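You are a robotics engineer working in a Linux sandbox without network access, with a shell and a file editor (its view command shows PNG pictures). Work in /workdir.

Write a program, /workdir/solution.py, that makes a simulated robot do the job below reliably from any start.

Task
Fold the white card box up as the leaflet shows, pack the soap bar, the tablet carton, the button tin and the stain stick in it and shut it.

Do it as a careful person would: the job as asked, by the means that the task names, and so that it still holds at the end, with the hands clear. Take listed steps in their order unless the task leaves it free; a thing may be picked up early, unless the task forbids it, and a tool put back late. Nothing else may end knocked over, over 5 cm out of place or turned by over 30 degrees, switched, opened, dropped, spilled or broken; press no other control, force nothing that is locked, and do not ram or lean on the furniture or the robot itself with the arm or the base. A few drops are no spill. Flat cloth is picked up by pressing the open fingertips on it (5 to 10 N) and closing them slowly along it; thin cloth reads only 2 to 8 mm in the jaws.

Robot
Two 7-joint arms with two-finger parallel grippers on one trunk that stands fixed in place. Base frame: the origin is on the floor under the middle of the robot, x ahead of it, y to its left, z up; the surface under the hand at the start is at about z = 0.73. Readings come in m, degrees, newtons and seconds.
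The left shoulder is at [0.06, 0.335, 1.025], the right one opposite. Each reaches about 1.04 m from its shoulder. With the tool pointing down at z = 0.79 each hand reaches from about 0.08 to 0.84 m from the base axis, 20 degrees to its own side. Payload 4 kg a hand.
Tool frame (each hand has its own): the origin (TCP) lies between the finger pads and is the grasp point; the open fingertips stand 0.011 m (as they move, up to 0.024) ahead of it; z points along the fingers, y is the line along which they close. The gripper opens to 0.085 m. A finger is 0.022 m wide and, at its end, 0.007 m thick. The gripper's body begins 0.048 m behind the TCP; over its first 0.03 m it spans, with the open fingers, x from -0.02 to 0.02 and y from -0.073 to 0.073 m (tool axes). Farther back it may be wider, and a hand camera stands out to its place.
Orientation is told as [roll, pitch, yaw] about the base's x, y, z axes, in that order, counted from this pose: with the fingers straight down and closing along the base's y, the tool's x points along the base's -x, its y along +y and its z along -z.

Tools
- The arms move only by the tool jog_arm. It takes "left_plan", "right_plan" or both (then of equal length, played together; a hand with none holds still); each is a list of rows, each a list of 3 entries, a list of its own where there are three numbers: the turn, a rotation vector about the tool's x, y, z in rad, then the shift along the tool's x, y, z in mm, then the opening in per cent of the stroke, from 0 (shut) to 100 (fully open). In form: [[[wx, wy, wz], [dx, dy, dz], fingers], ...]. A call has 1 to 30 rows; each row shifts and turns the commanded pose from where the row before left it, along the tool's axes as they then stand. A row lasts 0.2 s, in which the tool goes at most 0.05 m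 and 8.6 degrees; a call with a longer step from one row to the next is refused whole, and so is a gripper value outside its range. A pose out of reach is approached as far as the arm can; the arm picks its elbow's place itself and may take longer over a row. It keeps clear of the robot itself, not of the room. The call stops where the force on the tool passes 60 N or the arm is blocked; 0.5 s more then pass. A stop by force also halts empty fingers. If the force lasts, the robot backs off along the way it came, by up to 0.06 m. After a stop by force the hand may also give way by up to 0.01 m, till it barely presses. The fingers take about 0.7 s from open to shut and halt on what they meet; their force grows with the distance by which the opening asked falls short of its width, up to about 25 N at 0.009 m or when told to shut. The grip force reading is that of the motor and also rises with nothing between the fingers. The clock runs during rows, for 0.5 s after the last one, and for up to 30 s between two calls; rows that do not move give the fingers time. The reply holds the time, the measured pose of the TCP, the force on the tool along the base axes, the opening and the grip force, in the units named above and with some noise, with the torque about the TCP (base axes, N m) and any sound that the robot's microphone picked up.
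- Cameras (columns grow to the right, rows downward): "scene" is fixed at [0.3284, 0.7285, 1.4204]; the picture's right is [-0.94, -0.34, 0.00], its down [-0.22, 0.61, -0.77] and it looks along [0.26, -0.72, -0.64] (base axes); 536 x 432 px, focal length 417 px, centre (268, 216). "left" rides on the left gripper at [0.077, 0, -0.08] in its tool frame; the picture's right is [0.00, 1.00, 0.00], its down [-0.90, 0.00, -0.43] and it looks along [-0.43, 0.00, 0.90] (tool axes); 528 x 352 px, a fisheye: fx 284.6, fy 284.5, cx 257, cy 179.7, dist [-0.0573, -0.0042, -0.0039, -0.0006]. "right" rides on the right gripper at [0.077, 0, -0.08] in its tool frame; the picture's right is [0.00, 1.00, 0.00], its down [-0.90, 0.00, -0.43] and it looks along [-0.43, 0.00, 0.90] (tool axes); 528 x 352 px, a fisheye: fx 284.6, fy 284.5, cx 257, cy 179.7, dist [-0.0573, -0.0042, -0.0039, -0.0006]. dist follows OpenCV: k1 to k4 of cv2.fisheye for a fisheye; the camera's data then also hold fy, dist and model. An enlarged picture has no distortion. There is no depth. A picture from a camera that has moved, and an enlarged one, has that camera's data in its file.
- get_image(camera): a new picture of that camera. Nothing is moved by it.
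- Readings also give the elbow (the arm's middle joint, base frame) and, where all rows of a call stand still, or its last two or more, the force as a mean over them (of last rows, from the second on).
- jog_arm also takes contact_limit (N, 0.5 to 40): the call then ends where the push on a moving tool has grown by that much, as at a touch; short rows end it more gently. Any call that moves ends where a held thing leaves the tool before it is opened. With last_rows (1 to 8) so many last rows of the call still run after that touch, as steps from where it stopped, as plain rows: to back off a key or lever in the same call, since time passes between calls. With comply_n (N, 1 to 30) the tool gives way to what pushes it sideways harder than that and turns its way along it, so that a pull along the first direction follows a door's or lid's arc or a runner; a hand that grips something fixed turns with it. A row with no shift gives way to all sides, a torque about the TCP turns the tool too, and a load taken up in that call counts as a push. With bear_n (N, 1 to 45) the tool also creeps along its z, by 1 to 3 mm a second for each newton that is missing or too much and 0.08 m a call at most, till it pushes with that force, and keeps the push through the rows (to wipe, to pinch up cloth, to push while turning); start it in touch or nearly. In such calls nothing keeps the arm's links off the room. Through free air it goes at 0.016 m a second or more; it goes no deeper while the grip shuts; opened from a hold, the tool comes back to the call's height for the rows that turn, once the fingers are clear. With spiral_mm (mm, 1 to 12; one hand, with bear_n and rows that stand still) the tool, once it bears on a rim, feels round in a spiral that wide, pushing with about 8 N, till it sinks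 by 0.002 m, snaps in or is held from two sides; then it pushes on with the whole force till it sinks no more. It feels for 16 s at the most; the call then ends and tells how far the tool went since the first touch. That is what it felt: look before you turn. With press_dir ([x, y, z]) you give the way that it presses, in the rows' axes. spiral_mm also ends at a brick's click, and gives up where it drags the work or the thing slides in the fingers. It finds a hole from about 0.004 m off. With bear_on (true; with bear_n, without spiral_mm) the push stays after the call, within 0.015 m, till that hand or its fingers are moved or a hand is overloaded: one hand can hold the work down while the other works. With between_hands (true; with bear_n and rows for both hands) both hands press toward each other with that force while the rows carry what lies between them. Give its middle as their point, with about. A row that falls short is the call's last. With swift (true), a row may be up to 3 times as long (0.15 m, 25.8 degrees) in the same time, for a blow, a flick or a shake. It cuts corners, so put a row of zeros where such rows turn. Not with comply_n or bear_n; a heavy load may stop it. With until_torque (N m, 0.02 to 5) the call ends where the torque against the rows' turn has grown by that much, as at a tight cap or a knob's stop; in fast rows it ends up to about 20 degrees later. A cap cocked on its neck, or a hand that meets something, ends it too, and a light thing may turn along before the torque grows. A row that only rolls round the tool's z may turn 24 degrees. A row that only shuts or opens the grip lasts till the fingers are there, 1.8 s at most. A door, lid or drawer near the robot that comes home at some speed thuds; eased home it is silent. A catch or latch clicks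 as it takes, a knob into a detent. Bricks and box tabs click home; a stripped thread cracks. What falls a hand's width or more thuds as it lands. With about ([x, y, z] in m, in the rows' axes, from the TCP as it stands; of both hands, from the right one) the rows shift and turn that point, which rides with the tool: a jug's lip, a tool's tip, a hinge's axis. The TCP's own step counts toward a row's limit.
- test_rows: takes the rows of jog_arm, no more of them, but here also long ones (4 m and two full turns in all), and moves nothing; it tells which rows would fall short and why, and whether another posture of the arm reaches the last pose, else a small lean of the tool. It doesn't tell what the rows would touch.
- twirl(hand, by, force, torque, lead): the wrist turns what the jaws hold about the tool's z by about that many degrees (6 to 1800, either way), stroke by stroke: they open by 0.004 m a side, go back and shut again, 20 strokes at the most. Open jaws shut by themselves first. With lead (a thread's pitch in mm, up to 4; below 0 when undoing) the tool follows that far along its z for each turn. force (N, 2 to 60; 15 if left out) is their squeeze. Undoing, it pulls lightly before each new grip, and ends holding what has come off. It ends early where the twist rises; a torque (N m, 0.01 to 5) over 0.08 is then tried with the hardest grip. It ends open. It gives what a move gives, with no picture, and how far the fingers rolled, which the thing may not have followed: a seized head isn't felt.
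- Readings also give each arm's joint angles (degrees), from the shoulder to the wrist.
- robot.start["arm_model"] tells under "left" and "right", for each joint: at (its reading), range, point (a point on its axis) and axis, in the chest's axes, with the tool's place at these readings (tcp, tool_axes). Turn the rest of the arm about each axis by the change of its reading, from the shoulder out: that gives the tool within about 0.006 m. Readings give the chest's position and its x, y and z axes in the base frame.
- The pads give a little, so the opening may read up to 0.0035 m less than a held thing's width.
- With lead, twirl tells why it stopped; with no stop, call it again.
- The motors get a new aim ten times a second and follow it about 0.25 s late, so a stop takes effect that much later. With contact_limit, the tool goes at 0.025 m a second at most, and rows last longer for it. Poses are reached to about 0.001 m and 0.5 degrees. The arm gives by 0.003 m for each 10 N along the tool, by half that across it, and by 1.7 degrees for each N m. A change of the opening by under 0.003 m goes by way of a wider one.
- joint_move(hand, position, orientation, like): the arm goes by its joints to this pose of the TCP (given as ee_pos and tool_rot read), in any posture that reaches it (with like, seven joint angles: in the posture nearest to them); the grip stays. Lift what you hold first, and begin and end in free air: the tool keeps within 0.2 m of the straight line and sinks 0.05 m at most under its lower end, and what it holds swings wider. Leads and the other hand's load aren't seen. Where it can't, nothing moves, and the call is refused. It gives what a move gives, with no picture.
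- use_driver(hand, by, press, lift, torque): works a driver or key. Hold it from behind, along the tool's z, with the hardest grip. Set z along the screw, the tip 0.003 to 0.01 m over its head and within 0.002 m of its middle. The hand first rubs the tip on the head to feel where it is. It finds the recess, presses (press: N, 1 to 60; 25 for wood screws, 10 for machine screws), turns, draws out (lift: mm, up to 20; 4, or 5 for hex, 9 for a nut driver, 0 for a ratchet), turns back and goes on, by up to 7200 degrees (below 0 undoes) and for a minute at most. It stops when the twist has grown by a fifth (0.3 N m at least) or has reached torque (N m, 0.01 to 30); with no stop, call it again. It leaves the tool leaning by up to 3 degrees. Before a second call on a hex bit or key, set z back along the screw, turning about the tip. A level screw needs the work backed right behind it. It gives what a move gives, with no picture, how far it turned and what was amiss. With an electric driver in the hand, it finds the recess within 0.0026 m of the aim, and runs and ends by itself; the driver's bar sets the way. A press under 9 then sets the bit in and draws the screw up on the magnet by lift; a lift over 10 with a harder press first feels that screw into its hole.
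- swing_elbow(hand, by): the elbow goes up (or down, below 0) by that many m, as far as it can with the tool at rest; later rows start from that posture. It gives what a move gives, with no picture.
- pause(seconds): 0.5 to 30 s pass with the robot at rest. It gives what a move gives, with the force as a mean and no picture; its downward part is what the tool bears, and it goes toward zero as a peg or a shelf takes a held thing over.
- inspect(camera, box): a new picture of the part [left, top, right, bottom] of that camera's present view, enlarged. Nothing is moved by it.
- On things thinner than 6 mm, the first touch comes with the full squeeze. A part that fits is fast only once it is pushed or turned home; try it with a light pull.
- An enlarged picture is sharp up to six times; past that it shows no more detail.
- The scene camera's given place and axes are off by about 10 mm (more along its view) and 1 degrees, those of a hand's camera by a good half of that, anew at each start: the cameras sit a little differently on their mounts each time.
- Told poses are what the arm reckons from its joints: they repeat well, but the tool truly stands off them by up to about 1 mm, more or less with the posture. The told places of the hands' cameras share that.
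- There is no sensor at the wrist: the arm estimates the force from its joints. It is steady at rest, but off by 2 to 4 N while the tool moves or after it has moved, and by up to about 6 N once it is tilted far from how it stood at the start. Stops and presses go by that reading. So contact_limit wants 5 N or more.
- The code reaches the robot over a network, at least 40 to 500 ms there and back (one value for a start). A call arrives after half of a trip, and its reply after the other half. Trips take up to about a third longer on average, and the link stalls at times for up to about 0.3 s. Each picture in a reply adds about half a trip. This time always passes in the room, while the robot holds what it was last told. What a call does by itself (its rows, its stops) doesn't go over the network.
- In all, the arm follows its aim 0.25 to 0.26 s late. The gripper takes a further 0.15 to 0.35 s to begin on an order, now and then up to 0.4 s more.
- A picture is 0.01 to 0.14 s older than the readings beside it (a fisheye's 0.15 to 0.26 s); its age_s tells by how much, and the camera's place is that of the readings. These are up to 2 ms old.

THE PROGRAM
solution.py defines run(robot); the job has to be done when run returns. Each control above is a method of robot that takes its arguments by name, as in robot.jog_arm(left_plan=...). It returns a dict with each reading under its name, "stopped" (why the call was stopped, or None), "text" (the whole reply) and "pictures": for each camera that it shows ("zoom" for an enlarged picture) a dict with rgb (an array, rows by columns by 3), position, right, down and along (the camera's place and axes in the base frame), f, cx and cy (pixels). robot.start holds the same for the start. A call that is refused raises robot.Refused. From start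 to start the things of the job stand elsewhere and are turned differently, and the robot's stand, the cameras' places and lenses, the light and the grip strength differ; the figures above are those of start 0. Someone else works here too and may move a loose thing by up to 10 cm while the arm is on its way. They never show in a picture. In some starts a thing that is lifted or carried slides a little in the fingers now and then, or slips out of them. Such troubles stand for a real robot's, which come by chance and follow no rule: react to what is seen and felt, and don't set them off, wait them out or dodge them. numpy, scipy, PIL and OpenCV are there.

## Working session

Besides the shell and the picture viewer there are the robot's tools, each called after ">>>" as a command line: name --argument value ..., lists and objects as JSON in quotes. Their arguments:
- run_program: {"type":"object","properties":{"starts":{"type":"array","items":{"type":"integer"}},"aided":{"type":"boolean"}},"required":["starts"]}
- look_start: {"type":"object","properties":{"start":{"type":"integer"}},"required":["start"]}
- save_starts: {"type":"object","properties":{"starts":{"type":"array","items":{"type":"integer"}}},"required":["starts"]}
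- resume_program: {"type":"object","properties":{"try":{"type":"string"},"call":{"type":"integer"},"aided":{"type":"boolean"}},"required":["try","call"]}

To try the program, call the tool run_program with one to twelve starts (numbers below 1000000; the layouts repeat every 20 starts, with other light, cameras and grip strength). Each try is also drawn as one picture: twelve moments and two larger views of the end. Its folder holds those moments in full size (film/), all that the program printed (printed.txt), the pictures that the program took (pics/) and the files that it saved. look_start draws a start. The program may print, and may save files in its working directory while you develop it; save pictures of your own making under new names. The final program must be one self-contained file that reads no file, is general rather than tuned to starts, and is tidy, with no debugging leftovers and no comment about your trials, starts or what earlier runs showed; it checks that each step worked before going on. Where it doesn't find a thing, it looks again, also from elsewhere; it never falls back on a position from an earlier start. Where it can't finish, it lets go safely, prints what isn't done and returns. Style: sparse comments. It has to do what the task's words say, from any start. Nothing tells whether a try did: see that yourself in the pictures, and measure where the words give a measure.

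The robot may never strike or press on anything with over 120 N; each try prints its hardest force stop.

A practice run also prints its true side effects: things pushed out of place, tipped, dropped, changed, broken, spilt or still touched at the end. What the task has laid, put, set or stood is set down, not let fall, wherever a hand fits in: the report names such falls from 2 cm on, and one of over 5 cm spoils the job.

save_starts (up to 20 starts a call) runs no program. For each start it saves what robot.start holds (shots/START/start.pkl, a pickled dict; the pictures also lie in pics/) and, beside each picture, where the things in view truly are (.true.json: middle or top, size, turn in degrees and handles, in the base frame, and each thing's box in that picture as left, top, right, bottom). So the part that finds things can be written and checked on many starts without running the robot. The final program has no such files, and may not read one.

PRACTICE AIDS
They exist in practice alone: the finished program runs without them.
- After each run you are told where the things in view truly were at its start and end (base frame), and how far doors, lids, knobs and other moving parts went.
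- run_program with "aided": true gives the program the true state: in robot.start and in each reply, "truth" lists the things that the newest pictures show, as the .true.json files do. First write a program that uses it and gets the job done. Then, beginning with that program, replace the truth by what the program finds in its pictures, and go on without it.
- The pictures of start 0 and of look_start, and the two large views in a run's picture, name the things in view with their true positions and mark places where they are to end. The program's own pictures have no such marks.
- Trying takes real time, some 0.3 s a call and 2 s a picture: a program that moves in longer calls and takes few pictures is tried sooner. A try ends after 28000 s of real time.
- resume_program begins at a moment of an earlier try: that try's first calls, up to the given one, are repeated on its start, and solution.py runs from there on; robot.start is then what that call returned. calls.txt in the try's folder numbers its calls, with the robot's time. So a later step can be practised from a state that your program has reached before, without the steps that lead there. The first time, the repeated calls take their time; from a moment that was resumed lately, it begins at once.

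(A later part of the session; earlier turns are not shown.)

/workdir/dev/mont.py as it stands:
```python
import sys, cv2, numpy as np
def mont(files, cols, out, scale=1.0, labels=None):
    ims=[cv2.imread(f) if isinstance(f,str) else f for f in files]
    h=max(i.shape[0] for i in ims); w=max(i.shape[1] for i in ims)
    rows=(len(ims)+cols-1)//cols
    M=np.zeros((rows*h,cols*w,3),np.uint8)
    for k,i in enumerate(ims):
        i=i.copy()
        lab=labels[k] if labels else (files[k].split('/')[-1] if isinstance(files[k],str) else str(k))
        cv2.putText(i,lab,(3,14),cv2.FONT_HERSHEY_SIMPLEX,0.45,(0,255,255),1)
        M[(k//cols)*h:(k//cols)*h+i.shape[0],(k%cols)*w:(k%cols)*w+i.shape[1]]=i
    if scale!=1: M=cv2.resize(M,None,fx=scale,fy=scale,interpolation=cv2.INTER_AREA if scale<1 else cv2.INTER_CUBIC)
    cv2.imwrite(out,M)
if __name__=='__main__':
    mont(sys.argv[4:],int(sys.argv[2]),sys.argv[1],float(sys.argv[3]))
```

```bash
cd /workdir; ls; ls dev runs; wc -l dev/*.py; cat dev/lib.py
```

```text
dev
pics
runs
shots
solution.py
start0
v
dev:
e1.py
e2.py
e3.py
last.sh
lib.py
loc.sh
mk.sh
mont.py
rect.py
sim.py
st.py

runs:
002_start0
003_start0
004_start2
005_start0
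005_start2
005_start4
005_start5
006_start5
006_start9
007_start5
007_start9
008_start5
008_start9
009_start8
009_start9
010_start8
010_start9
011_start1
011_start19
011_start8
012_start1
012_start19
013_start19
013_start8
   23 dev/e1.py
   34 dev/e2.py
   29 dev/e3.py
  118 dev/lib.py
   15 dev/mont.py
   17 dev/rect.py
  171 dev/sim.py
  141 dev/st.py
  548 total
import numpy as np, json, cv2
from scipy.spatial.transform import Rotation as Rot
R0=np.diag([-1.,1,-1])
A=np.array
def rx(a): return Rot.from_euler('x',a,degrees=True).as_matrix()
def ry(a): return Rot.from_euler('y',a,degrees=True).as_matrix()
def rz(a): return Rot.from_euler('z',a,degrees=True).as_matrix()
def rpy(r): return Rot.from_euler('xyz',r,degrees=True).as_matrix()@R0
def sind(a): return np.sin(np.radians(a))
def cosd(a): return np.cos(np.radians(a))
LOG=open('log.txt','w')
def log(*a):
    print(*a,file=LOG); LOG.flush()
def f1(v): return '['+' '.join('%.1f'%x for x in v)+']'
SH={'right side':'sN','left side':'sF','right front ear':'efN','left front ear':'efF','right back ear':'ebN','left back ear':'ebF','front wall':'fw','wall top':'wt','inner wall':'iw','back wall':'bw','lid':'lid','right lid wing':'wN','left lid wing':'wF','lid flap':'flap'}
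def tip_len(g):
    s=(g*0.85/2-5)/57.15
    return 24-57.15*(1-np.sqrt(1-s*s))

def ori(yaw,lean):
    return Rot.from_rotvec([lean[1],-lean[0],0],degrees=True).as_matrix()@rz(yaw)@R0
class Bot:
    """state of a hand: [x y z yaw leanx leany grip], mm, base frame"""
    def __init__(s,robot):
        s.r=robot; s.last=robot.start; s.T={}; s.n=0
        s.cmd={}
        for h in('left','right'):
            s.cmd[h]=A([0,0,0,0,0,0,min(100,round(s.last[h+'_width']/0.00085))],float)
            j7=s.last[h+'_joint angles'][6]
            s.cmd[h][3]=(150-j7)*(1 if h=='left' else -1)
            s.sync(h)
        s.note(robot.start)
        s.O=np.zeros(3); s.yaw=0; s.B=np.eye(3)
    def sync(s,h):
        p,R=s.meas(h); z=R[:,2]; t=np.degrees(np.arccos(min(1,-z[2]))); lean=z[:2]/max(1e-9,np.hypot(*z[:2]))*t
        x=(Rot.from_rotvec([-lean[1],lean[0],0],degrees=True).as_matrix()@R)[:,0]
        yaw=np.degrees(np.arctan2(-x[1],-x[0])); y0=s.cmd[h][3]
        s.cmd[h][:6]=[*p,y0+(yaw-y0+180)%360-180,*lean]
    def meas(s,h): return A(s.last[h+'_ee_pos'])*1000,rpy(s.last[h+'_tool_rot'])
    def Rof(s,h): return ori(s.cmd[h][3],s.cmd[h][4:6])
    def note(s,r):
        s.seen=set()
        for t in r.get('truth',[]): s.T[t['name']]=t; s.seen.add(t['name'])
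    def call(s,name,**k):
        r=getattr(s.r,name)(**k); s.n+=1
        if 'left_ee_pos' in r: s.last=r
        s.note(r)
        return r
    def true_frame(s):
        t=s.T['white card box']; s.O=A(t['centre'])*1000.; s.O[2]=742.
        yaw=t['yaw']%360-180
        a=s.T.get('white card box lid flap')
        if a and 'white card box lid flap' in s.seen and abs(a['centre'][2]-0.743)<0.003:
            d=A(t['centre'])-A(a['centre']); yaw=-np.degrees(np.arctan2(d[0],d[1]))
        s.yaw=yaw; s.B=rz(yaw)
    def ang(s,k):
        return s.T['white card box '+{v:q for q,v in SH.items()}[k]]['now']
    def state(s,tag='',only=None):
        o=[]
        for k,v in SH.items():
            n='white card box '+k
            if n in s.seen and abs(s.T[n]['now'])>0.5 and (only is None or v in only): o.append('%s=%.0f'%(v,s.T[n]['now']))
        b=s.T['white card box']
        log('  #%d t=%.0f'%(s.n,s.last['time_s']),tag,' '.join(o),'| box','[%.0f %.0f %.0f]'%tuple(s.B.T@(A(b['centre'])*1000-s.O)),'%.0f'%(b['yaw']%360-180),b.get('tilt') or '')
    def hand(s,h,tag=''):
        p,R=s.meas(h); g=s.last[h+'_width']/0.00085
        tip=s.B.T@(p+R[:,2]*tip_len(g)-s.O)
        e=s.B.T@(p-s.cmd[h][:3])
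        log('     ',h[0],tag,'tip',f1(tip),'err',f1(e),'F',f1(s.last[h+'_contact_force']),'w%.1f'%(s.last[h+'_width']*1000))
    def pose(s,tip,yaw,lean=(0,0),g=0,off=(0,0,0)):
        """hand state for a fingertip point given in the box frame"""
        lean=s.B[:2,:2]@A(lean,float); R=ori(yaw+s.yaw,lean)
        return A([*(s.O+s.B@A(tip,float)-R@(A(off,float)+A([0,0,tip_len(g)]))),yaw+s.yaw,*lean,g])
    def rows(s,h,way,step,turn):
        out=[]; a=s.cmd[h]
        for b in way:
            d=b-a
            n=int(max(np.linalg.norm(d[:3])/step,(abs(d[3])*1.02+np.linalg.norm(d[4:6]))/turn)+0.999) or 1
            out+=[a+d*i/n for i in range(1,n+1)]; a=b
        return out
    def play(s,ways,step=45,turn=8.4,**opt):
        rows={h:s.rows(h,w,step,turn) for h,w in ways.items()}
        n=max(map(len,rows.values()))
        for h in rows: rows[h]+=[rows[h][-1]]*(n-len(rows[h]))
        for a in range(0,n,30):
            plans={}
            for h in rows:
                p,R=s.cmd[h][:3],s.Rof(h); pl=[]
                for b in rows[h][a:a+30]:
                    q,Q=b[:3],ori(b[3],b[4:6])
                    pl.append([Rot.from_matrix(R.T@Q).as_rotvec().tolist(),(R.T@(q-p)).tolist(),float(np.clip(b[6],0,100))]); p,R=q,Q
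                plans[h+'_plan']=pl; s.cmd[h]=b.copy()
            r=s.call('jog_arm',**plans,**opt)
            extra=[l for l in r['text'].split('\n') if not any(l.startswith(x) for x in('time_s','left_','right_','chest','truth')) and 'joints allow' not in l]
            if extra or r['stopped']: log('   !!',r['stopped'],extra)
            if r['stopped'] or any('out of reach' in l for l in extra):
                for h in rows: s.sync(h)
                break
        return r
    def go(s,h,*way,**k): return s.play({h:list(way)},**k)
    def moved(s,h,d,g=None):
        a=s.cmd[h].copy(); a[:3]+=s.B@A(d,float)
        if g is not None: a[6]=g
        return a
    def shift(s,h,d,g=None,**k): return s.go(h,s.moved(h,d,g),**k)
    def still(s,h,n=3,g=None,**k): return s.go(h,*[s.moved(h,[0,0,0],g)]*n,**k)
    def snap(s,name,centre=(0,0,30),half=170,cam='scene',eye=(-.9,.35,.6)):
        if 'LOCAL' in globals():
            at=(s.O+s.B@A(centre,float))/1000; r={'rgb':s.r.view(at+A(eye),at,half/1000)}
        elif cam=='scene':
            c=s.r.start['pictures'].get(cam)
            if c is None: c=s.scene=getattr(s,'scene',None) or s.call('get_image',camera='scene')['pictures']['scene']
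            d=(s.O+s.B@A(centre,float))/1000-c['position']; z=d@c['along']
            u=c['cx']+c['f']*(d@c['right'])/z; v=c['cy']+c['f']*(d@c['down'])/z; w=half/1000*c['f']/z
            r=s.call('inspect',camera=cam,box=[int(max(0,u-w)),int(max(0,v-w)),int(min(535,u+w)),int(min(431,v+w))])['pictures']['zoom']
        else: r=s.call('get_image',camera=cam)['pictures'][cam]
        cv2.imwrite('s%03d_%s.png'%(s.n,name),r['rgb'][:,:,::-1])
        s.state(name)
```

```bash
cd /workdir; cat dev/st.py; cat dev/loc.sh dev/mk.sh dev/last.sh
```

```text
WRIST=333.
def lean_for(b,h,tip,lean):
    """the nearest lean at which the arm reaches this point of the box frame"""
    S=A([60,335 if h=='left' else -335,1025.]); lean=A(lean,float)
    for _ in range(40):
        w=b.O+b.B@A(tip,float)-ori(0,lean)[:,2]*WRIST-S; d=np.linalg.norm(w)
        if 262<d<722: break
        lean+=w[:2]/np.hypot(*w[:2])*np.sign(d-500)
    return lean
SG={'left':1,'right':-1}
def holder(b,h,x,z):
    return b.pose([x,SG[h]*48,z],SG[h]*180,(0,-SG[h]*15))
def off_centre(b): return b.O[0]-b.T['laundry kit board']['centre'][0]*1000
def drag(b,h,dx):
    for _ in range(3):
        e=dx-off_centre(b)
        log('drag',round(e,1))
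        if abs(e)<5: break
        b.go(h,holder(b,h,0,8),holder(b,h,0,-3))
        b.go(h,holder(b,h,e*1.45,-3),holder(b,h,e*1.45,10),step=8)
        b.true_frame()
def press(b,h,z=-16):
    b.go(h,holder(b,h,0,10)); b.go(h,holder(b,h,0,z),step=12); b.true_frame()
def side(b,s,dwell,top=148):
    h='left' if s>0 else 'right'; y=s*35
    t=lean_for(b,h,[s*170,y,50],(12 if s<0 else -6,-10*s)); yaw=-180 if s<0 else 0
    def P(a,r,dx=0,dz=0):
        return b.pose([s*(96.5+r*cosd(a)+1.5*sind(a)+dx),y,1.5+r*sind(a)-1.5*cosd(a)+dz],yaw,t,0,(11,0,0))
    b.go(h,P(0,54,8,75)); b.go(h,P(0,54,8,10),P(0,54,7,-6),step=30)
    b.go(h,*[P(a,54,dx,-6) for a,dx in((0,-4),(10,-6),(20,-6),(35,-5))],step=6); b.state('lifted',['sN','sF'])
    b.go(h,P(60,38),step=12)
    b.go(h,*[P(a,38) for a in(90,110,130,145,top)],step=16); b.call('pause',seconds=dwell); b.state('over',['sN','sF','efN','efF']); b.hand(h)
    b.go(h,P(110,42),P(75,44,4),step=25); b.state('eased',['sN','sF','efN','efF'])
    b.go(h,P(75,50,4,45),step=25)
    b.true_frame()
def ear(b,s,e,dwell,top):
    h='left' if e>0 else 'right'; yaw=270 if e>0 else -270; r=40
    t=lean_for(b,h,[s*125,e*125,70],(0,-e*6))
    def P(a,z=24,gap=0):
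        n=A([-s*cosd(a),-e*sind(a)]); u=A([-s*sind(a),e*cosd(a)])
        p=A([s*100,e*83.5])+u*r-n*(1.5+gap+9*abs(n[0])+11*abs(n[1]))
        return b.pose([*p,z],yaw,t)
    b.go(h,P(0,80,22)); b.go(h,P(0,24,22),step=30)
    k=('ef' if e>0 else 'eb')+('F' if s>0 else 'N')
    b.go(h,*[P(a) for a in(0,25,50,75)],step=16)
    b.go(h,*[P(a) for a in np.linspace(95,top,4)],step=16); b.call('pause',seconds=dwell); b.state('over',[k,'sN','sF'])
    b.go(h,P(110),P(72,24,8),P(72,80,8),step=30); b.state('ear')
def wall(b,z,g,dx=0): return b.pose([-98+dx,-40,z],-270,(0,12),g)
def take_wall(b):
    b.go('right',wall(b,90,45)); b.go('right',wall(b,25,45),wall(b,24,0,1)); b.still('right',1)
def tray(b):
    b.play({'left':[holder(b,'left',0,80)],'right':[b.pose([-190,-60,120],-180,(12,5))]})
    drag(b,'left',-24); press(b,'left'); side(b,-1,1)
    b.go('left',holder(b,'left',0,90)); take_wall(b); b.true_frame()
    a=b.cmd['right'].copy(); a[0]+=24-off_centre(b); a[3]=-270
    b.play({'right':[a],'left':[b.pose([120,60,130],90,(5,-10)),b.pose([170,60,110],0,(10,-10))]},step=12); b.still('right',1,45)
    b.shift('right',[0,0,65]); b.state('moved'); b.true_frame(); log(off_centre(b))
    b.go('right',holder(b,'right',0,90)); press(b,'right'); side(b,1,6,178 if b.O[0]>500 else 160)
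    b.play({'right':[holder(b,'right',0,90),b.pose([60,-125,90],-270,(0,6))],'left':[b.moved('left',[0,20,10]),b.pose([90,70,110],90,(0,-10)),holder(b,'left',0,100)]})
    b.true_frame(); press(b,'left',-5)
    ear(b,1,-1,4,160); ear(b,-1,-1,4,160)
    b.go('left',holder(b,'left',0,100),b.pose([60,125,90],270,(0,-6))); b.true_frame()
    take_wall(b); b.go('right',wall(b,21,0,1.5)); b.true_frame()
    ear(b,1,1,1,128); ear(b,-1,1,3,147)
    b.snap('ears')
def chain(b):
    def P(y,z,gap=0,t=0,x=5): return b.pose([x,y,z],180,(0,-t),gap/.85,(0,gap/2+7.5,0))
    def E(a,t,x,d=22): return P(86.5+112*cosd(a)-d*sind(t),1.5+112*sind(a)-d*cosd(t),0,t,x)
    low=b.cmd['right'].copy(); up=b.moved('right',[0,-4,17]); up[5]+=9
    b.play({'right':[up],'left':[b.moved('left',[0,60,10]),P(235,110,0,28,-45)]}); b.state('lifted')
    b.go('left',P(222,22,0,28,-45),P(184,16,0,28,-45),step=30)
    b.play({'left':[E(24,28,-45),E(30,26,-45),E(36,24,-45)],'right':[(up+low)/2,low,low-[0,0,3,0,0,0,0]]}); b.state('down')
    b.go('left',E(50,18,-35),E(62,10,-20),step=14)
    b.go('left',P(118,78),P(84,80),P(56,74),P(38,60),P(36,44),step=12); b.call('pause',seconds=3); b.state('flat'); b.hand('left'); b.snap('over')
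    b.go('left',P(40,66),P(80,85),P(125,100),P(160,110,0,20),step=20); b.state('rest')
    def V(half,y,z,gap): return b.pose([5,y,z],180,(0,-half),gap/.85,(0,-gap/2,0))
    b.go('left',V(45,205,90,85),V(60,175,30,85))
    b.go('left',V(60,110,30,85),V(58,87,30,85),step=12); b.state('backed'); b.snap('V',eye=(-.9,0.1,.2))
    for half,r in((52,27),(42,30),(30,32),(18,34),(8,35)):
        b.go('left',V(half,88,56-r,2*r*sind(half)+8*cosd(half)),turn=4); b.state('in'); b.hand('left')
    b.go('left',b.pose([5,83,20],180,(0,0),0)); b.still('left',2); b.state('pinched'); b.hand('left'); b.snap('pinched')

def turn(axis,at,deg):
    M=np.eye(4); M[:3,:3]=Rot.from_rotvec(A(axis)*deg,degrees=True).as_matrix(); M[:3,3]=A(at)-M[:3,:3]@at
    return M
def lid_frame(bw,lid): return turn((-1,0,0),(0,-86.5,1.5),bw)@turn((-1,0,0),(0,-139.5,1.5),lid)
def tool(tip,z,x):
    M=np.eye(4); M[:3,0]=x; M[:3,1]=np.cross(z,x); M[:3,2]=z; M[:3,3]=tip
    return M
def state_of(b,M,g,yaw0,back=0):
    R=b.B@M[:3,:3]; z=R[:,2]; lean=z[:2]/max(1e-9,np.hypot(*z[:2]))*np.degrees(np.arccos(min(1,-z[2])))
    x=(ori(0,lean)@R0).T@R[:,0]; yaw=np.degrees(np.arctan2(-x[1],-x[0]))
    return A([*(b.O+b.B@M[:3,3]-z*(24+back)),yaw0+(yaw-yaw0+180)%360-180,*lean,g])
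def wrist_dist(h,st): return np.linalg.norm(st[:3]-ori(0,st[4:6])[:,2]*309-[60,335*SG[h],1025])
def lid(b,TAU=25,TOP=128):
    b.true_frame()
    grip=tool((5,83,20),(0,0,-1),(1,0,0))
    box=lambda yaw,tilt: turn((0,0,1),(5,83,0),yaw)@turn((-1,0,0),(0,88,0),tilt)
    L=lambda yaw,tilt: state_of(b,box(yaw,tilt)@grip,0,180)
    def W(s,yaw,tilt,bw,li,a,g,back=0):
        M=box(yaw,tilt)@lid_frame(bw,li)@turn((0,-s,0),(92*s,0,1.5),a)@tool((s*114,-264,1.5),(-s*sind(TAU),cosd(TAU),0),(s*cosd(TAU),sind(TAU),0))
        return state_of(b,M,g,-90-s*(90-a),back)
    def pick_yaw(s):
        for y in(0,-8,8,-16,16,-24,24,-32,32):
            if all(275<wrist_dist('right',W(s,y,t,bw,0,a,0,k))<715 for t,bw,a,k in((0,52,0,55),(0,52,0,0),(0,52,90,0),(0,52,TOP,0))+(((35,-5,0,55),(0,90,0,0)) if s<0 else())): return y
    b.still('right',1,45); b.shift('right',[0,0,70])
    y=pick_yaw(-1); log('yaw',y)
    a=W(-1,y,35,-5,-3,0,100,55)
    b.play({'right':[b.moved('right',[-20,-170,120]),a+[0,0,60,0,0,0,0],a]})
    b.go('left',L(y,4),L(y,20),L(y,35),step=15,turn=6); b.state('tilted'); b.snap('tilt',(0,-120,80),260)
    b.go('right',W(-1,y,35,-5,-3,0,100)); b.still('right',1,0); b.state('wing'); b.hand('right')
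    us=np.linspace(0,1,13)[1:]
    b.play({'left':[L(y,35*max(0,1-1.6*u)) for u in us],'right':[W(-1,y,35*max(0,1-1.6*u),-5+95*u,0,0,0) for u in us]}); b.call('pause',seconds=2); b.state('back wall up'); b.hand('right'); b.hand('left'); b.snap('bw',(0,-80,100),220)
    b.go('right',*[W(-1,y,0,q,0,0,0) for q in(80,70,60,52)])
    for s in(-1,1):
        if s>0:
            y=pick_yaw(1); log('yaw',y); q=b.ang('bw'),b.ang('lid')
            b.play({'left':[L(y,0)],'right':[b.moved('right',[0,-30,60]),W(1,y,0,*q,0,100,110)]},turn=7)
            b.go('right',W(1,y,0,*q,0,100)); b.go('right',W(1,y,0,*q,0,0),W(1,y,0,52,0,0,0)); b.state('wing')
        b.go('right',*[W(s,y,0,52,0,a,0) for a in np.linspace(0,TOP,19)[1:]]); b.call('pause',seconds=2); b.state('over'); b.hand('right'); b.snap('wing',(0,-150,100),220)
        b.go('right',*[W(s,y,0,52,0,a,0) for a in np.linspace(TOP,72,9)[1:]]); b.still('right',1,25)
        b.go('right',W(s,y,0,52,0,72,25,55)); b.state('free'); q=b.ang('bw'),b.ang('lid')
        def S(x,gap,under,back=0):
            M=box(y,0)@lid_frame(*q)@tool((s*x,-262,gap/2-under),(-s*sind(30),cosd(30),0),(s*cosd(30),sind(30),0))
            st=state_of(b,M,gap/.85,-90-s*90,back+tip_len(gap/.85)-24); return st
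        b.go('right',S(135,50,15,50),S(135,50,15))
        b.go('right',S(112,45,8),S(92,36,1),S(80,30,0),step=6); b.state('swept'); b.hand('right')
        b.go('right',S(76,17,0)); b.call('pause',seconds=3); b.state('squeezed'); b.hand('right'); b.snap('sq',(0,-150,100),220)
        b.go('right',S(80,32,0),S(95,45,5),S(125,50,10),step=10); b.go('right',S(125,50,10,60)); b.state('free')
    def F(bw,a,g,back=0):
        return state_of(b,lid_frame(bw,0)@turn((-1,0,0),(0,-302.5,1.5),a)@tool((0,-319,1.5),(0,1,0),(1,0,0)),g,-180,back)
    q=b.ang('bw')+b.ang('lid')*.8
    b.play({'left':[L(0,0)],'right':[b.moved('right',[0,-30,40]),F(q,0,100,70)]},turn=7)
    b.go('right',F(q,0,100)); b.still('right',1,0); b.state('flap')
    b.go('right',*[F(q+(12-q)*u,130*u,0) for u in np.linspace(0,1,17)[1:]]); b.call('pause',seconds=3); b.state('over'); b.hand('right'); b.snap('flap',(0,-150,100),220)
    b.go('right',*[F(12+25*u,130-55*u,0) for u in np.linspace(0,1,9)[1:]]); b.still('right',1,30)
    b.go('right',F(37,75,30,70)); b.state('free'); b.snap('ready',(0,-100,100),220)
def run(robot):
    b=Bot(robot); b.true_frame(); b.state('start')
    tray(b); chain(b)
    if b.ang('iw')>80: lid(b)
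#!/bin/bash
# loc.sh start files [args]
cd /workdir; n=$1; f=$2; shift 2
python3 dev/sim.py $n $f "$@"
fs=$(ls /tmp/loc$n/s[0-9]*.png 2>/dev/null); [ -n "$fs" ] && python3 dev/mont.py v/a.png ${COLS:-4} 1 $fs
#!/bin/bash
cd /workdir; cat dev/lib.py "$@" > solution.py; python3 -c "import ast;ast.parse(open('/workdir/solution.py').read())"
#!/bin/bash
cd /workdir; date +%T; n=$(ls runs | sort -V | tail -1 | cut -d_ -f1); for d in runs/${n}_*; do echo $d; cat $d/log.txt; grep -A8 Traceback $d/printed.txt; done
fs=$(ls runs/${n}_*/s[0-9]*.png 2>/dev/null); [ -n "$fs" ] && python3 dev/mont.py v/a.png ${1:-3} ${2:-1} $fs
```

```bash
cd /workdir; cat dev/sim.py
```

```text
"""my own rough planning model of the blank and grippers (same API as the robot)"""
import numpy as np, mujoco, pickle, json, glob, cv2, sys, os
from scipy.spatial.transform import Rotation as Rot
A=np.array; R0=np.diag([-1.,1,-1]); W='/workdir/'
def tip_len(g):
    s=(g*0.85/2-5)/57.15
    return 24-57.15*(1-np.sqrt(1-s*s))
def rect(x0,x1,y0,y1): return [(x0,y0),(x1,y0),(x1,y1),(x0,y1)]
PAN={'base':(None,None,None,rect(-95,95,-85,85),0,'')}
for t,s,n in(('N',-1,'right'),('F',1,'left')):
    m=lambda P:[(s*x,y) for x,y in P]
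    PAN['s'+t]=('base',(s*96.5,0),(0,-s,0),m(rect(96.5,150,-85,85)),167,n+' side')
    for e,k,w in(('ef',1,'front'),('eb',-1,'back')):
        PAN[e+t]=('s'+t,(0,k*83.5),(k,0,0),m([(100.2,k*83.5),(149,k*83.5),(149,k*123),(139,k*143),(100.2,k*143)]),51,n+' '+w+' ear')
PAN['fw']=('base',(0,86.5),(1,0,0),rect(-98,98,86.5,139.5),196,'front wall')
PAN['wt']=('fw',(0,139.5),(1,0,0),rect(-95,95,139.5,146.5),190,'wall top')
PAN['iw']=('wt',(0,146.5),(1,0,0),[(-94,146.5),(94,146.5),(91,197.5),(-91,197.5)],188,'inner wall')
PAN['bw']=('base',(0,-86.5),(-1,0,0),rect(-97,97,-139.5,-86.5),194,'back wall')
PAN['lid']=('bw',(0,-139.5),(-1,0,0),rect(-93,93,-302.5,-139.5),186,'lid')
for t,s,n in(('N',-1,'right'),('F',1,'left')):
    PAN['w'+t]=('lid',(s*92,0),(0,-s,0),[(s*x,y) for x,y in[(92,-143),(109,-149),(121,-159),(131,-175),(137,-196),(137,-282),(92,-299)]],156,n+' lid wing')
PAN['flap']=('lid',(0,-302.5),(-1,0,0),[(-90,-302.5),(90,-302.5),(79,-347.5),(-79,-347.5)],180,'lid flap')
ITEMS={'soap bar':(.1,.5,.1),'tablet carton':(.1,.2,.8),'button tin':(.8,.1,.1),'stain stick':(.9,.8,.1)}
def st(v): return ' '.join('%.6g'%x for x in np.ravel(v))
def layout(n):
    T={}
    for f in glob.glob(W+f'shots/{n%20}/pics/*.true.json'):
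        for t in json.load(open(f))['things']: T[t['name']]=t
    return T
def build(T,mu):
    ms=[]; tips=[]
    def mesh(name,V): ms.append(f'<mesh name="{name}" vertex="{st(A(V)/1000)}"/>')
    def body(k):
        p,h,ax,P,L,_=PAN[k]
        mesh(k,[(x,y,z) for x,y in P for z in(0,3)])
        j='' if p is None else f'<joint name="{k}" pos="{h[0]/1000} {h[1]/1000} .0015" axis="{st(ax)}" stiffness="{.27*L/167}" damping="{.004*L/167}" armature="2e-5" frictionloss="{.025*L/167}" range="-60 {100 if k in("wt","iw") else 175}"/>'
        return ('' if p is None else f'<body name="{k}">')+j+f'<geom name="{k}" type="mesh" mesh="{k}" density="190" rgba=".9 .88 .85 1" friction="{mu}"/>'+''.join(body(c) for c in PAN if PAN[c][0]==k)+('' if p is None else '</body>')
    c=A(T['white card box']['centre']); x=f'<body name="base" pos="{c[0]} {c[1]} .742"><freejoint/>{body("base")}</body>'
    x+=f'<geom name="board" type="box" size=".165 .44 .006" pos="{c[0]} {c[1]-.072} .736" rgba=".7 .5 .3 1" friction=".28" priority="1"/><geom name="table" type="box" size=".4 .9 .02" pos="{c[0]+.21} 0 .71" rgba=".5 .55 .5 1"/>'
    x+=f'<geom name="leaflet" type="box" size=".003 .25 .17" pos="{c[0]+.33} {c[1]} .863" euler="0 40 0" rgba="1 1 1 .0"/>'
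    for k,col in ITEMS.items():
        t=T[k]; x+=f'<body name="{k}" pos="{st(t["centre"])}" euler="0 0 {t["yaw"]}"><freejoint/><geom name="{k}" type="box" size="{st(A(t["size"])/2)}" mass=".04" rgba="{st(col)} 1" friction=".4"/></body>'
    for s in(1,-1):
        mesh(f'pad{s}',[(a*w,s*y,z) for a in(1,-1) for w,y,z in[(9,0,0),(9,4,0),(11,7,-3),(11,0,-3),(11,7.5,-19),(11,0,-19)]])
        mesh(f'up{s}',[(a*11,s*y,z) for a in(1,-1) for y,z in[(7.5,-19),(0,-19),(12,-37),(0,-37)]])
        mesh(f'fol{s}',[(a*13,s*y,z) for a in(1,-1) for y,z in[(12,-37),(32,-51),(30,-58),(10,-52),(2,-38)]])
    for h,ct,ca in(('left',2,5),('right',4,3)):
        g=lambda n,a,col='.2 .2 .22': f'<geom name="{h}_{n}" {a} contype="{ct}" conaffinity="{ca}" mass=".01" rgba="{col} 1" friction=".6" priority="2"/>'
        bx=lambda n,x0,x1,y,z0,z1,col='.2 .2 .22': g(n,f'type="box" size="{st(A([x1-x0,2*y,z1-z0])/2000)}" pos="{st(A([x1+x0,0,z1+z0])/2000)}"',col)
        x+=f'<body name="{h}" gravcomp="1"><inertial pos="0 0 0" mass="1.5" diaginertia=".01 .01 .01"/>'+''.join(f'<joint name="{h}{i}" type="slide" axis="{st(np.eye(3)[i])}" stiffness="1700" damping="90"/>' for i in range(3))+f'<joint name="{h}R" type="ball" stiffness="33" damping="1"/>'
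        x+='<body gravcomp="1">'+bx('palm',-20,20,38,-80,-48)+bx('palm2',-32,32,44,-105,-80)+g('cyl','type="cylinder" size=".04 .03" pos="0 0 -.135"')+g('wrist','type="capsule" size=".046 .07" pos="0 0 -.24"','.8 .8 .8')
        x+=bx('cam',64,102,16,-122,-80,'.3 .1 .1')+bx('stalk',30,70,12,-125,-105)+bx('xbox',-62,-25,23,-130,-86)+bx('vis',30,76,46,-192,-148,'.8 .8 .8')+'</body>'
        for s in(1,-1):
            for n,sz in(('cou','.013 .006 .024'),('spr','.019 .005 .028'),('drv','.02 .006 .016')): x+=f'<body name="{h}_{n}{s}" gravcomp="1" pos="0.001 0.01 -.07" euler="10 0 0">'+g(f'{n}{s}',f'type="box" size="{sz}"')+'</body>'
        for s in(1,-1):
            x+=f'<body name="{h}f{s}" gravcomp="1"><joint name="{h}y{s}" type="slide" axis="0 {s} 0" range="0 .043" solreflimit=".003 1" solimplimit=".99 .999 .001" damping="60" armature=".3"/><joint name="{h}z{s}" type="slide" axis="0 0 1" stiffness="20000" damping="100" armature=".3"/><inertial pos="0 0 0" mass=".01" diaginertia="1e-5 1e-5 1e-5"/>'+'</body>'
            tips.append(f'<body gravcomp="1"><joint name="{h}c{s}" pos="0 {s*.026} -.052" axis="{s} 0 0" range="0 70" stiffness=".03" springref="-130" damping=".01" armature="2e-4" solreflimit=".002 1" solimplimit=".999 .9999 .001"/>'+''.join(g(f'{n}{s}',f'type="mesh" mesh="{n}{s}"','.1 .3 .4') for n in('pad','up','fol'))+'</body>')
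            x=x[:-7]+tips[-1]+'</body>'
        x+='</body>'
    eq=''.join(f'<joint joint1="{h}y1" joint2="{h}y-1" solref=".003 1" solimp=".99 .999 .001"/>' for h in('left','right'))+''.join(f'<joint name="L{k}" joint1="{k}" polycoef="1.5708 0 0 0 0" active="false" solref=".004 1" solimp=".99 .999 .001"/>' for k in('fw','wt','iw'))
    act=''.join(f'<position joint="{h}y1" kp="11000" forcerange="-50 50"/>' for h in('left','right'))
    return f'<mujoco><option timestep=".001" integrator="implicitfast" cone="elliptic" impratio="10"><flag midphase="disable"/></option><default><geom solref=".003 1" solimp=".97 .995 .0005"/></default><asset>{"".join(ms)}</asset><worldbody>{x}</worldbody><equality>{eq}</equality><actuator>{act}</actuator></mujoco>'
class Arm:
    def __init__(s,m,q):
        s.at=np.radians(m['at']); s.lo,s.hi=np.radians(m['range']).T; s.P=A(m['point'])+[0,0,1.025]; s.U=A(m['axis']); s.tcp=A(m['tcp'])+[0,0,1.025]; s.R=A(m['tool_axes']).T; s.q=np.radians(q); s.q0=s.q.copy()
    def fk(s,q):
        R=np.eye(3); t=np.zeros(3); P=[];U=[]
        Rs=Rot.from_rotvec(s.U*(q-s.at)[:,None]).as_matrix()
        for i in range(7):
            P.append(R@s.P[i]+t); U.append(R@s.U[i]); t=t+R@(s.P[i]-Rs[i]@s.P[i]); R=R@Rs[i]
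        return R@s.tcp+t,R@s.R,A(P),A(U)
    def ik(s,p,R):
        q=s.q.copy()
        for it in range(25):
            a,B,P,U=s.fk(q); e=np.r_[p-a,0.3*Rot.from_matrix(R@B.T).as_rotvec()]
            if np.linalg.norm(e)<2e-4 and it>1: break
            J=np.r_[np.cross(U,a-P).T,0.3*U.T]; J[:,((q<=s.lo)&(J.T@e<0))|((q>=s.hi)&(J.T@e>0))]=0
            Ji=J.T@np.linalg.inv(J@J.T+2e-4*np.eye(6))
            n=(s.q0-q)*[.05,.05,.05,0,.05,0,0]*(it<2)-(np.maximum(0,q-s.hi+.3)+np.minimum(0,q-s.lo-.3))*.3*(it<3)
            q=np.clip(q+Ji@e+n-Ji@J@n,s.lo,s.hi)
        s.q=q; s.pts=P; return np.linalg.norm(e)
class Robot:
    class Refused(Exception): pass
    def __init__(s,n,mu=.35):
        s.T=layout(n); s.m=m=mujoco.MjModel.from_xml_string(build(s.T,mu)); s.d=d=mujoco.MjData(m)
        s0=pickle.load(open(W+f'shots/{n%20}/start.pkl','rb')); s.cmd={}; s.arm={}; s.warn=set(); s.n=0; s.sound=''
        s.H=[k for k in PAN if k!='base']; s.ha=A([m.joint(k).qposadr[0] for k in s.H]); s.qa={}
        for h in('left','right'):
            s.cmd[h]=[A(s0[h+'_ee_pos']),Rot.from_euler('xyz',s0[h+'_tool_rot'],degrees=True).as_matrix()@R0,100.]
            s.arm[h]=Arm(s0['arm_model'][h],s0[h+'_joint angles']); a=s.qa[h]=m.joint(h+'0').qposadr[0]
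            d.qpos[a+7]=d.qpos[a+10]=.0425; s.aim(h,*s.cmd[h]); d.qpos[a:a+7]=m.qpos_spring[a:a+7]; d.qpos[a+8]=d.qpos[a+11]=.01
        s.g={'left':100.,'right':100.}
        s.run({},.1); s.start=dict(s0,**s.read())
    def aim(s,h,p,R,g):
        m,d,a=s.m,s.d,s.qa[h]; m.qpos_spring[a:a+3]=p; m.qpos_spring[a+3:a+7]=Rot.from_matrix(R).as_quat()[[3,0,1,2]]
        d.ctrl[int(h=='right')]=g*.000425-(.005 if g<.5 else 0)*min(1,abs(d.qpos[a+7])/.001)
        w=max(0,d.qpos[a+7]*1000); t=tip_len(min(100,w/.425)); m.qpos_spring[[a+8,a+11]]=t/1000
        for sg in(1,-1): m.joint(f'{h}c{sg}').range[1]=.002 if w<2.5 and g<.5 else 1.2
        if max(d.qpos[a+9],d.qpos[a+12])>.1: s.warn.add('CURL-'+h)
        f=A([w+26,t-53]); k=A([56+w*.15,-66-w*.62]);
        for sg in(1,-1):
            for n,p0,p1 in(('cou',f,k),('spr',A([w+8,t-45]),A([13,-82])),('drv',k,A([30,-88]))):
                G=m.body(f'{h}_{n}{sg}'); c=(p0+p1)/2000; v=p0-p1; an=np.arctan2(-sg*v[0],v[1]); G.pos[:]=0,sg*c[0],c[1]; G.quat[:]=np.cos(an/2),np.sin(an/2),0,0
    def force(s,h):
        a=s.qa[h]; return (s.d.qpos[a:a+3]-s.m.qpos_spring[a:a+3])*1700
    def run(s,tg,T,limit=None):
        m,d=s.m,s.d; n=max(1,round(T/.01)); old={h:list(s.cmd[h]) for h in tg}
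        rv={h:Rot.from_matrix(old[h][1].T@tg[h][1]).as_rotvec() for h in tg}
        for i in range(1,n+1):
            for h in s.cmd:
                if h in tg: s.cmd[h]=[old[h][0]+(tg[h][0]-old[h][0])*i/n,old[h][1]@Rot.from_rotvec(rv[h]*i/n).as_matrix(),tg[h][2]]
                s.gq=getattr(s,'gq',{'left':[100.]*20,'right':[100.]*20}); s.gq[h].append(s.cmd[h][2])
                s.g[h]+=np.clip(s.gq[h].pop(0)-s.g[h],-1.45,1.45); s.aim(h,s.cmd[h][0],s.cmd[h][1],s.g[h])
            mujoco.mj_step(m,d,10)
            q=np.degrees(d.qpos[s.ha]); r=np.degrees(m.qpos_spring[s.ha])
            r=np.where(q>r+10,r+np.maximum(0,np.minimum(.56*q,q-10)-r)*.012+np.maximum(0,.44*q-r-4)*.3,np.minimum(r,q+25)); m.qpos_spring[s.ha]=np.radians(r)
            an=dict(zip(s.H,q))
            if not d.eq_active[2] and an['fw']>86 and an['fw']+an['wt']+an['iw']>266 and an['wt']+an['iw']>176: d.eq_active[2:5]=1; s.sound='sound: click'
            if i%5==0:
                for c in d.contact:
                    a,b=m.geom(c.geom1).name,m.geom(c.geom2).name
                    hs=[x for x in(a,b) if x.startswith(('left_','right_'))]
                    if len(hs)==2 or (hs and (not any(k in hs[0] for k in('pad','up')) or 'leaflet' in(a,b) or 'table' in(a,b))): s.warn.add(a+'~'+b)
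            for h in tg:
                if np.linalg.norm(s.force(h))>60+ (np.linalg.norm(tg[h][0]-old[h][0])/T*90): return 'force'
                if limit and np.linalg.norm(s.force(h)-s.f0[h])>limit+2: return 'contact'
    def read(s,stop=None):
        d,m=s.d,s.m; r={'stopped':stop,'time_s':d.time,'text':'\n'.join(filter(None,['time_s',s.sound]+(['WARN '+' '.join(sorted(s.warn))] if s.warn else [])))}; s.warn=set(); s.sound=''
        for h in s.cmd:
            b=d.body(h); r[h+'_ee_pos']=b.xpos.tolist(); r[h+'_tool_rot']=Rot.from_matrix(b.xmat.reshape(3,3)@R0).as_euler('xyz',degrees=True).tolist()
            r[h+'_contact_force']=s.force(h).tolist(); r[h+'_width']=2*d.qpos[s.qa[h]+7]; r[h+'_joint angles']=np.degrees(s.arm[h].q).tolist(); r[h+'_grip_force']=-d.actuator_force[int(h=='right')]/2; r[h+'_ft_torque']=[0,0,0]
        tr=[]
        for k in['base']+list(ITEMS):
            b=d.body(k); R=b.xmat.reshape(3,3); tr.append(dict(name='white card box' if k=='base' else k,centre=b.xpos.tolist(),yaw=np.degrees(np.arctan2(R[1,0],R[0,0]))+180*(k=='base'),tilt=round(np.degrees(np.arccos(min(1,R[2,2])))),size=s.T.get(k,{}).get('size')))
        for k,a in zip(s.H,s.ha):
            b=d.body(k); tr.append(dict(name='white card box '+PAN[k][5],now=np.degrees(d.qpos[a]),centre=(b.xpos+b.xmat.reshape(3,3)@np.r_[np.mean(PAN[k][3],0),1.5]/1000).tolist()))
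        tr.append(dict(name='laundry kit board',centre=m.geom('board').pos.tolist(),yaw=-90))
        r['truth']=tr; return r
    def jog_arm(s,left_plan=None,right_plan=None,contact_limit=None,**k):
        pl={h:p for h,p in(('left',left_plan),('right',right_plan)) if p}; stop=None; s.f0={h:s.force(h) for h in pl}
        for i in range(len(next(iter(pl.values())))):
            tg={}; T=.2
            for h in pl:
                w,dp,g=pl[h][i]; p,R,_=s.cmd[h]
                if np.linalg.norm(dp)>50.01 or np.linalg.norm(w)>np.radians(24.01 if abs(w[0])+abs(w[1])<1e-4 else 8.61): raise s.Refused('long row')
                tg[h]=[p+R@A(dp)/1000,R@Rot.from_rotvec(w).as_matrix(),g]
                if contact_limit: T=max(T,np.linalg.norm(dp)/25)
                if abs(g-s.g[h])>3 and all(np.linalg.norm(np.r_[pl[x][i][0],pl[x][i][1]])<1e-6 for x in pl): T=max(T,.25+abs(g-s.g[h])/145)
                e=s.arm[h].ik(*tg[h][:2])
                if e>.002: s.warn.add('REACH-'+h+str([j+1 for j in range(7) if not s.arm[h].lo[j]+.01<s.arm[h].q[j]<s.arm[h].hi[j]-.01]))
            if all(hasattr(a,'pts') for a in s.arm.values()):
                u=np.linspace(0,1,8)[:,None]; L,Rr=[a.pts[3]*u+a.pts[5]*(1-u) for a in s.arm.values()]
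                if np.linalg.norm(L[:,None]-Rr,axis=2).min()<.13: s.warn.add('FOREARMS')
            stop=s.run(tg,T,contact_limit)
            if stop: break
        s.run({},.4); return s.read(stop)
    def pause(s,seconds): s.run({},min(seconds,2.5)); return s.read()
    def view(s,eye,at,half,n=300):
        m,d=s.m,s.d; z=A(at)-eye; L=np.linalg.norm(z); z/=L; x=np.cross(z,[0,0,1.]); x/=np.linalg.norm(x); y=np.cross(z,x)
        u=np.linspace(-1,1,n)*half/L; V=z+u[None,:,None]*x+u[:,None,None]*y; V/=np.linalg.norm(V,axis=2,keepdims=True)
        gid=np.zeros(n*n,np.int32); dist=np.zeros(n*n); N=np.zeros(n*n*3)
        mujoco.mj_multiRay(m,d,A(eye,float),V.ravel(),None,1,-1,gid,dist,N,n*n,10.)
        sh=.55+.45*np.abs(N.reshape(-1,3)@A([.3,.5,.81])); im=(m.geom_rgba[gid,:3]*sh[:,None]*255*(gid>=0)[:,None]).reshape(n,n,3)
        G=gid.reshape(n,n); im[1:][G[1:]!=G[:-1]]*=.6; im[:,1:][G[:,1:]!=G[:,:-1]]*=.6
        return im.astype(np.uint8)
if __name__=='__main__':
    src=''.join(open(f).read() for f in sys.argv[2].split(','))
    os.makedirs('/tmp/loc'+sys.argv[1],exist_ok=True); os.chdir('/tmp/loc'+sys.argv[1]); os.system('rm -f *.png')
    ns={'LOCAL':sys.argv[3:]}; exec(src,ns); r=Robot(int(sys.argv[1]),float(os.environ.get('MU',.35)))
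    try: ns['run'](r)
    finally: print(open('log.txt').read())
```

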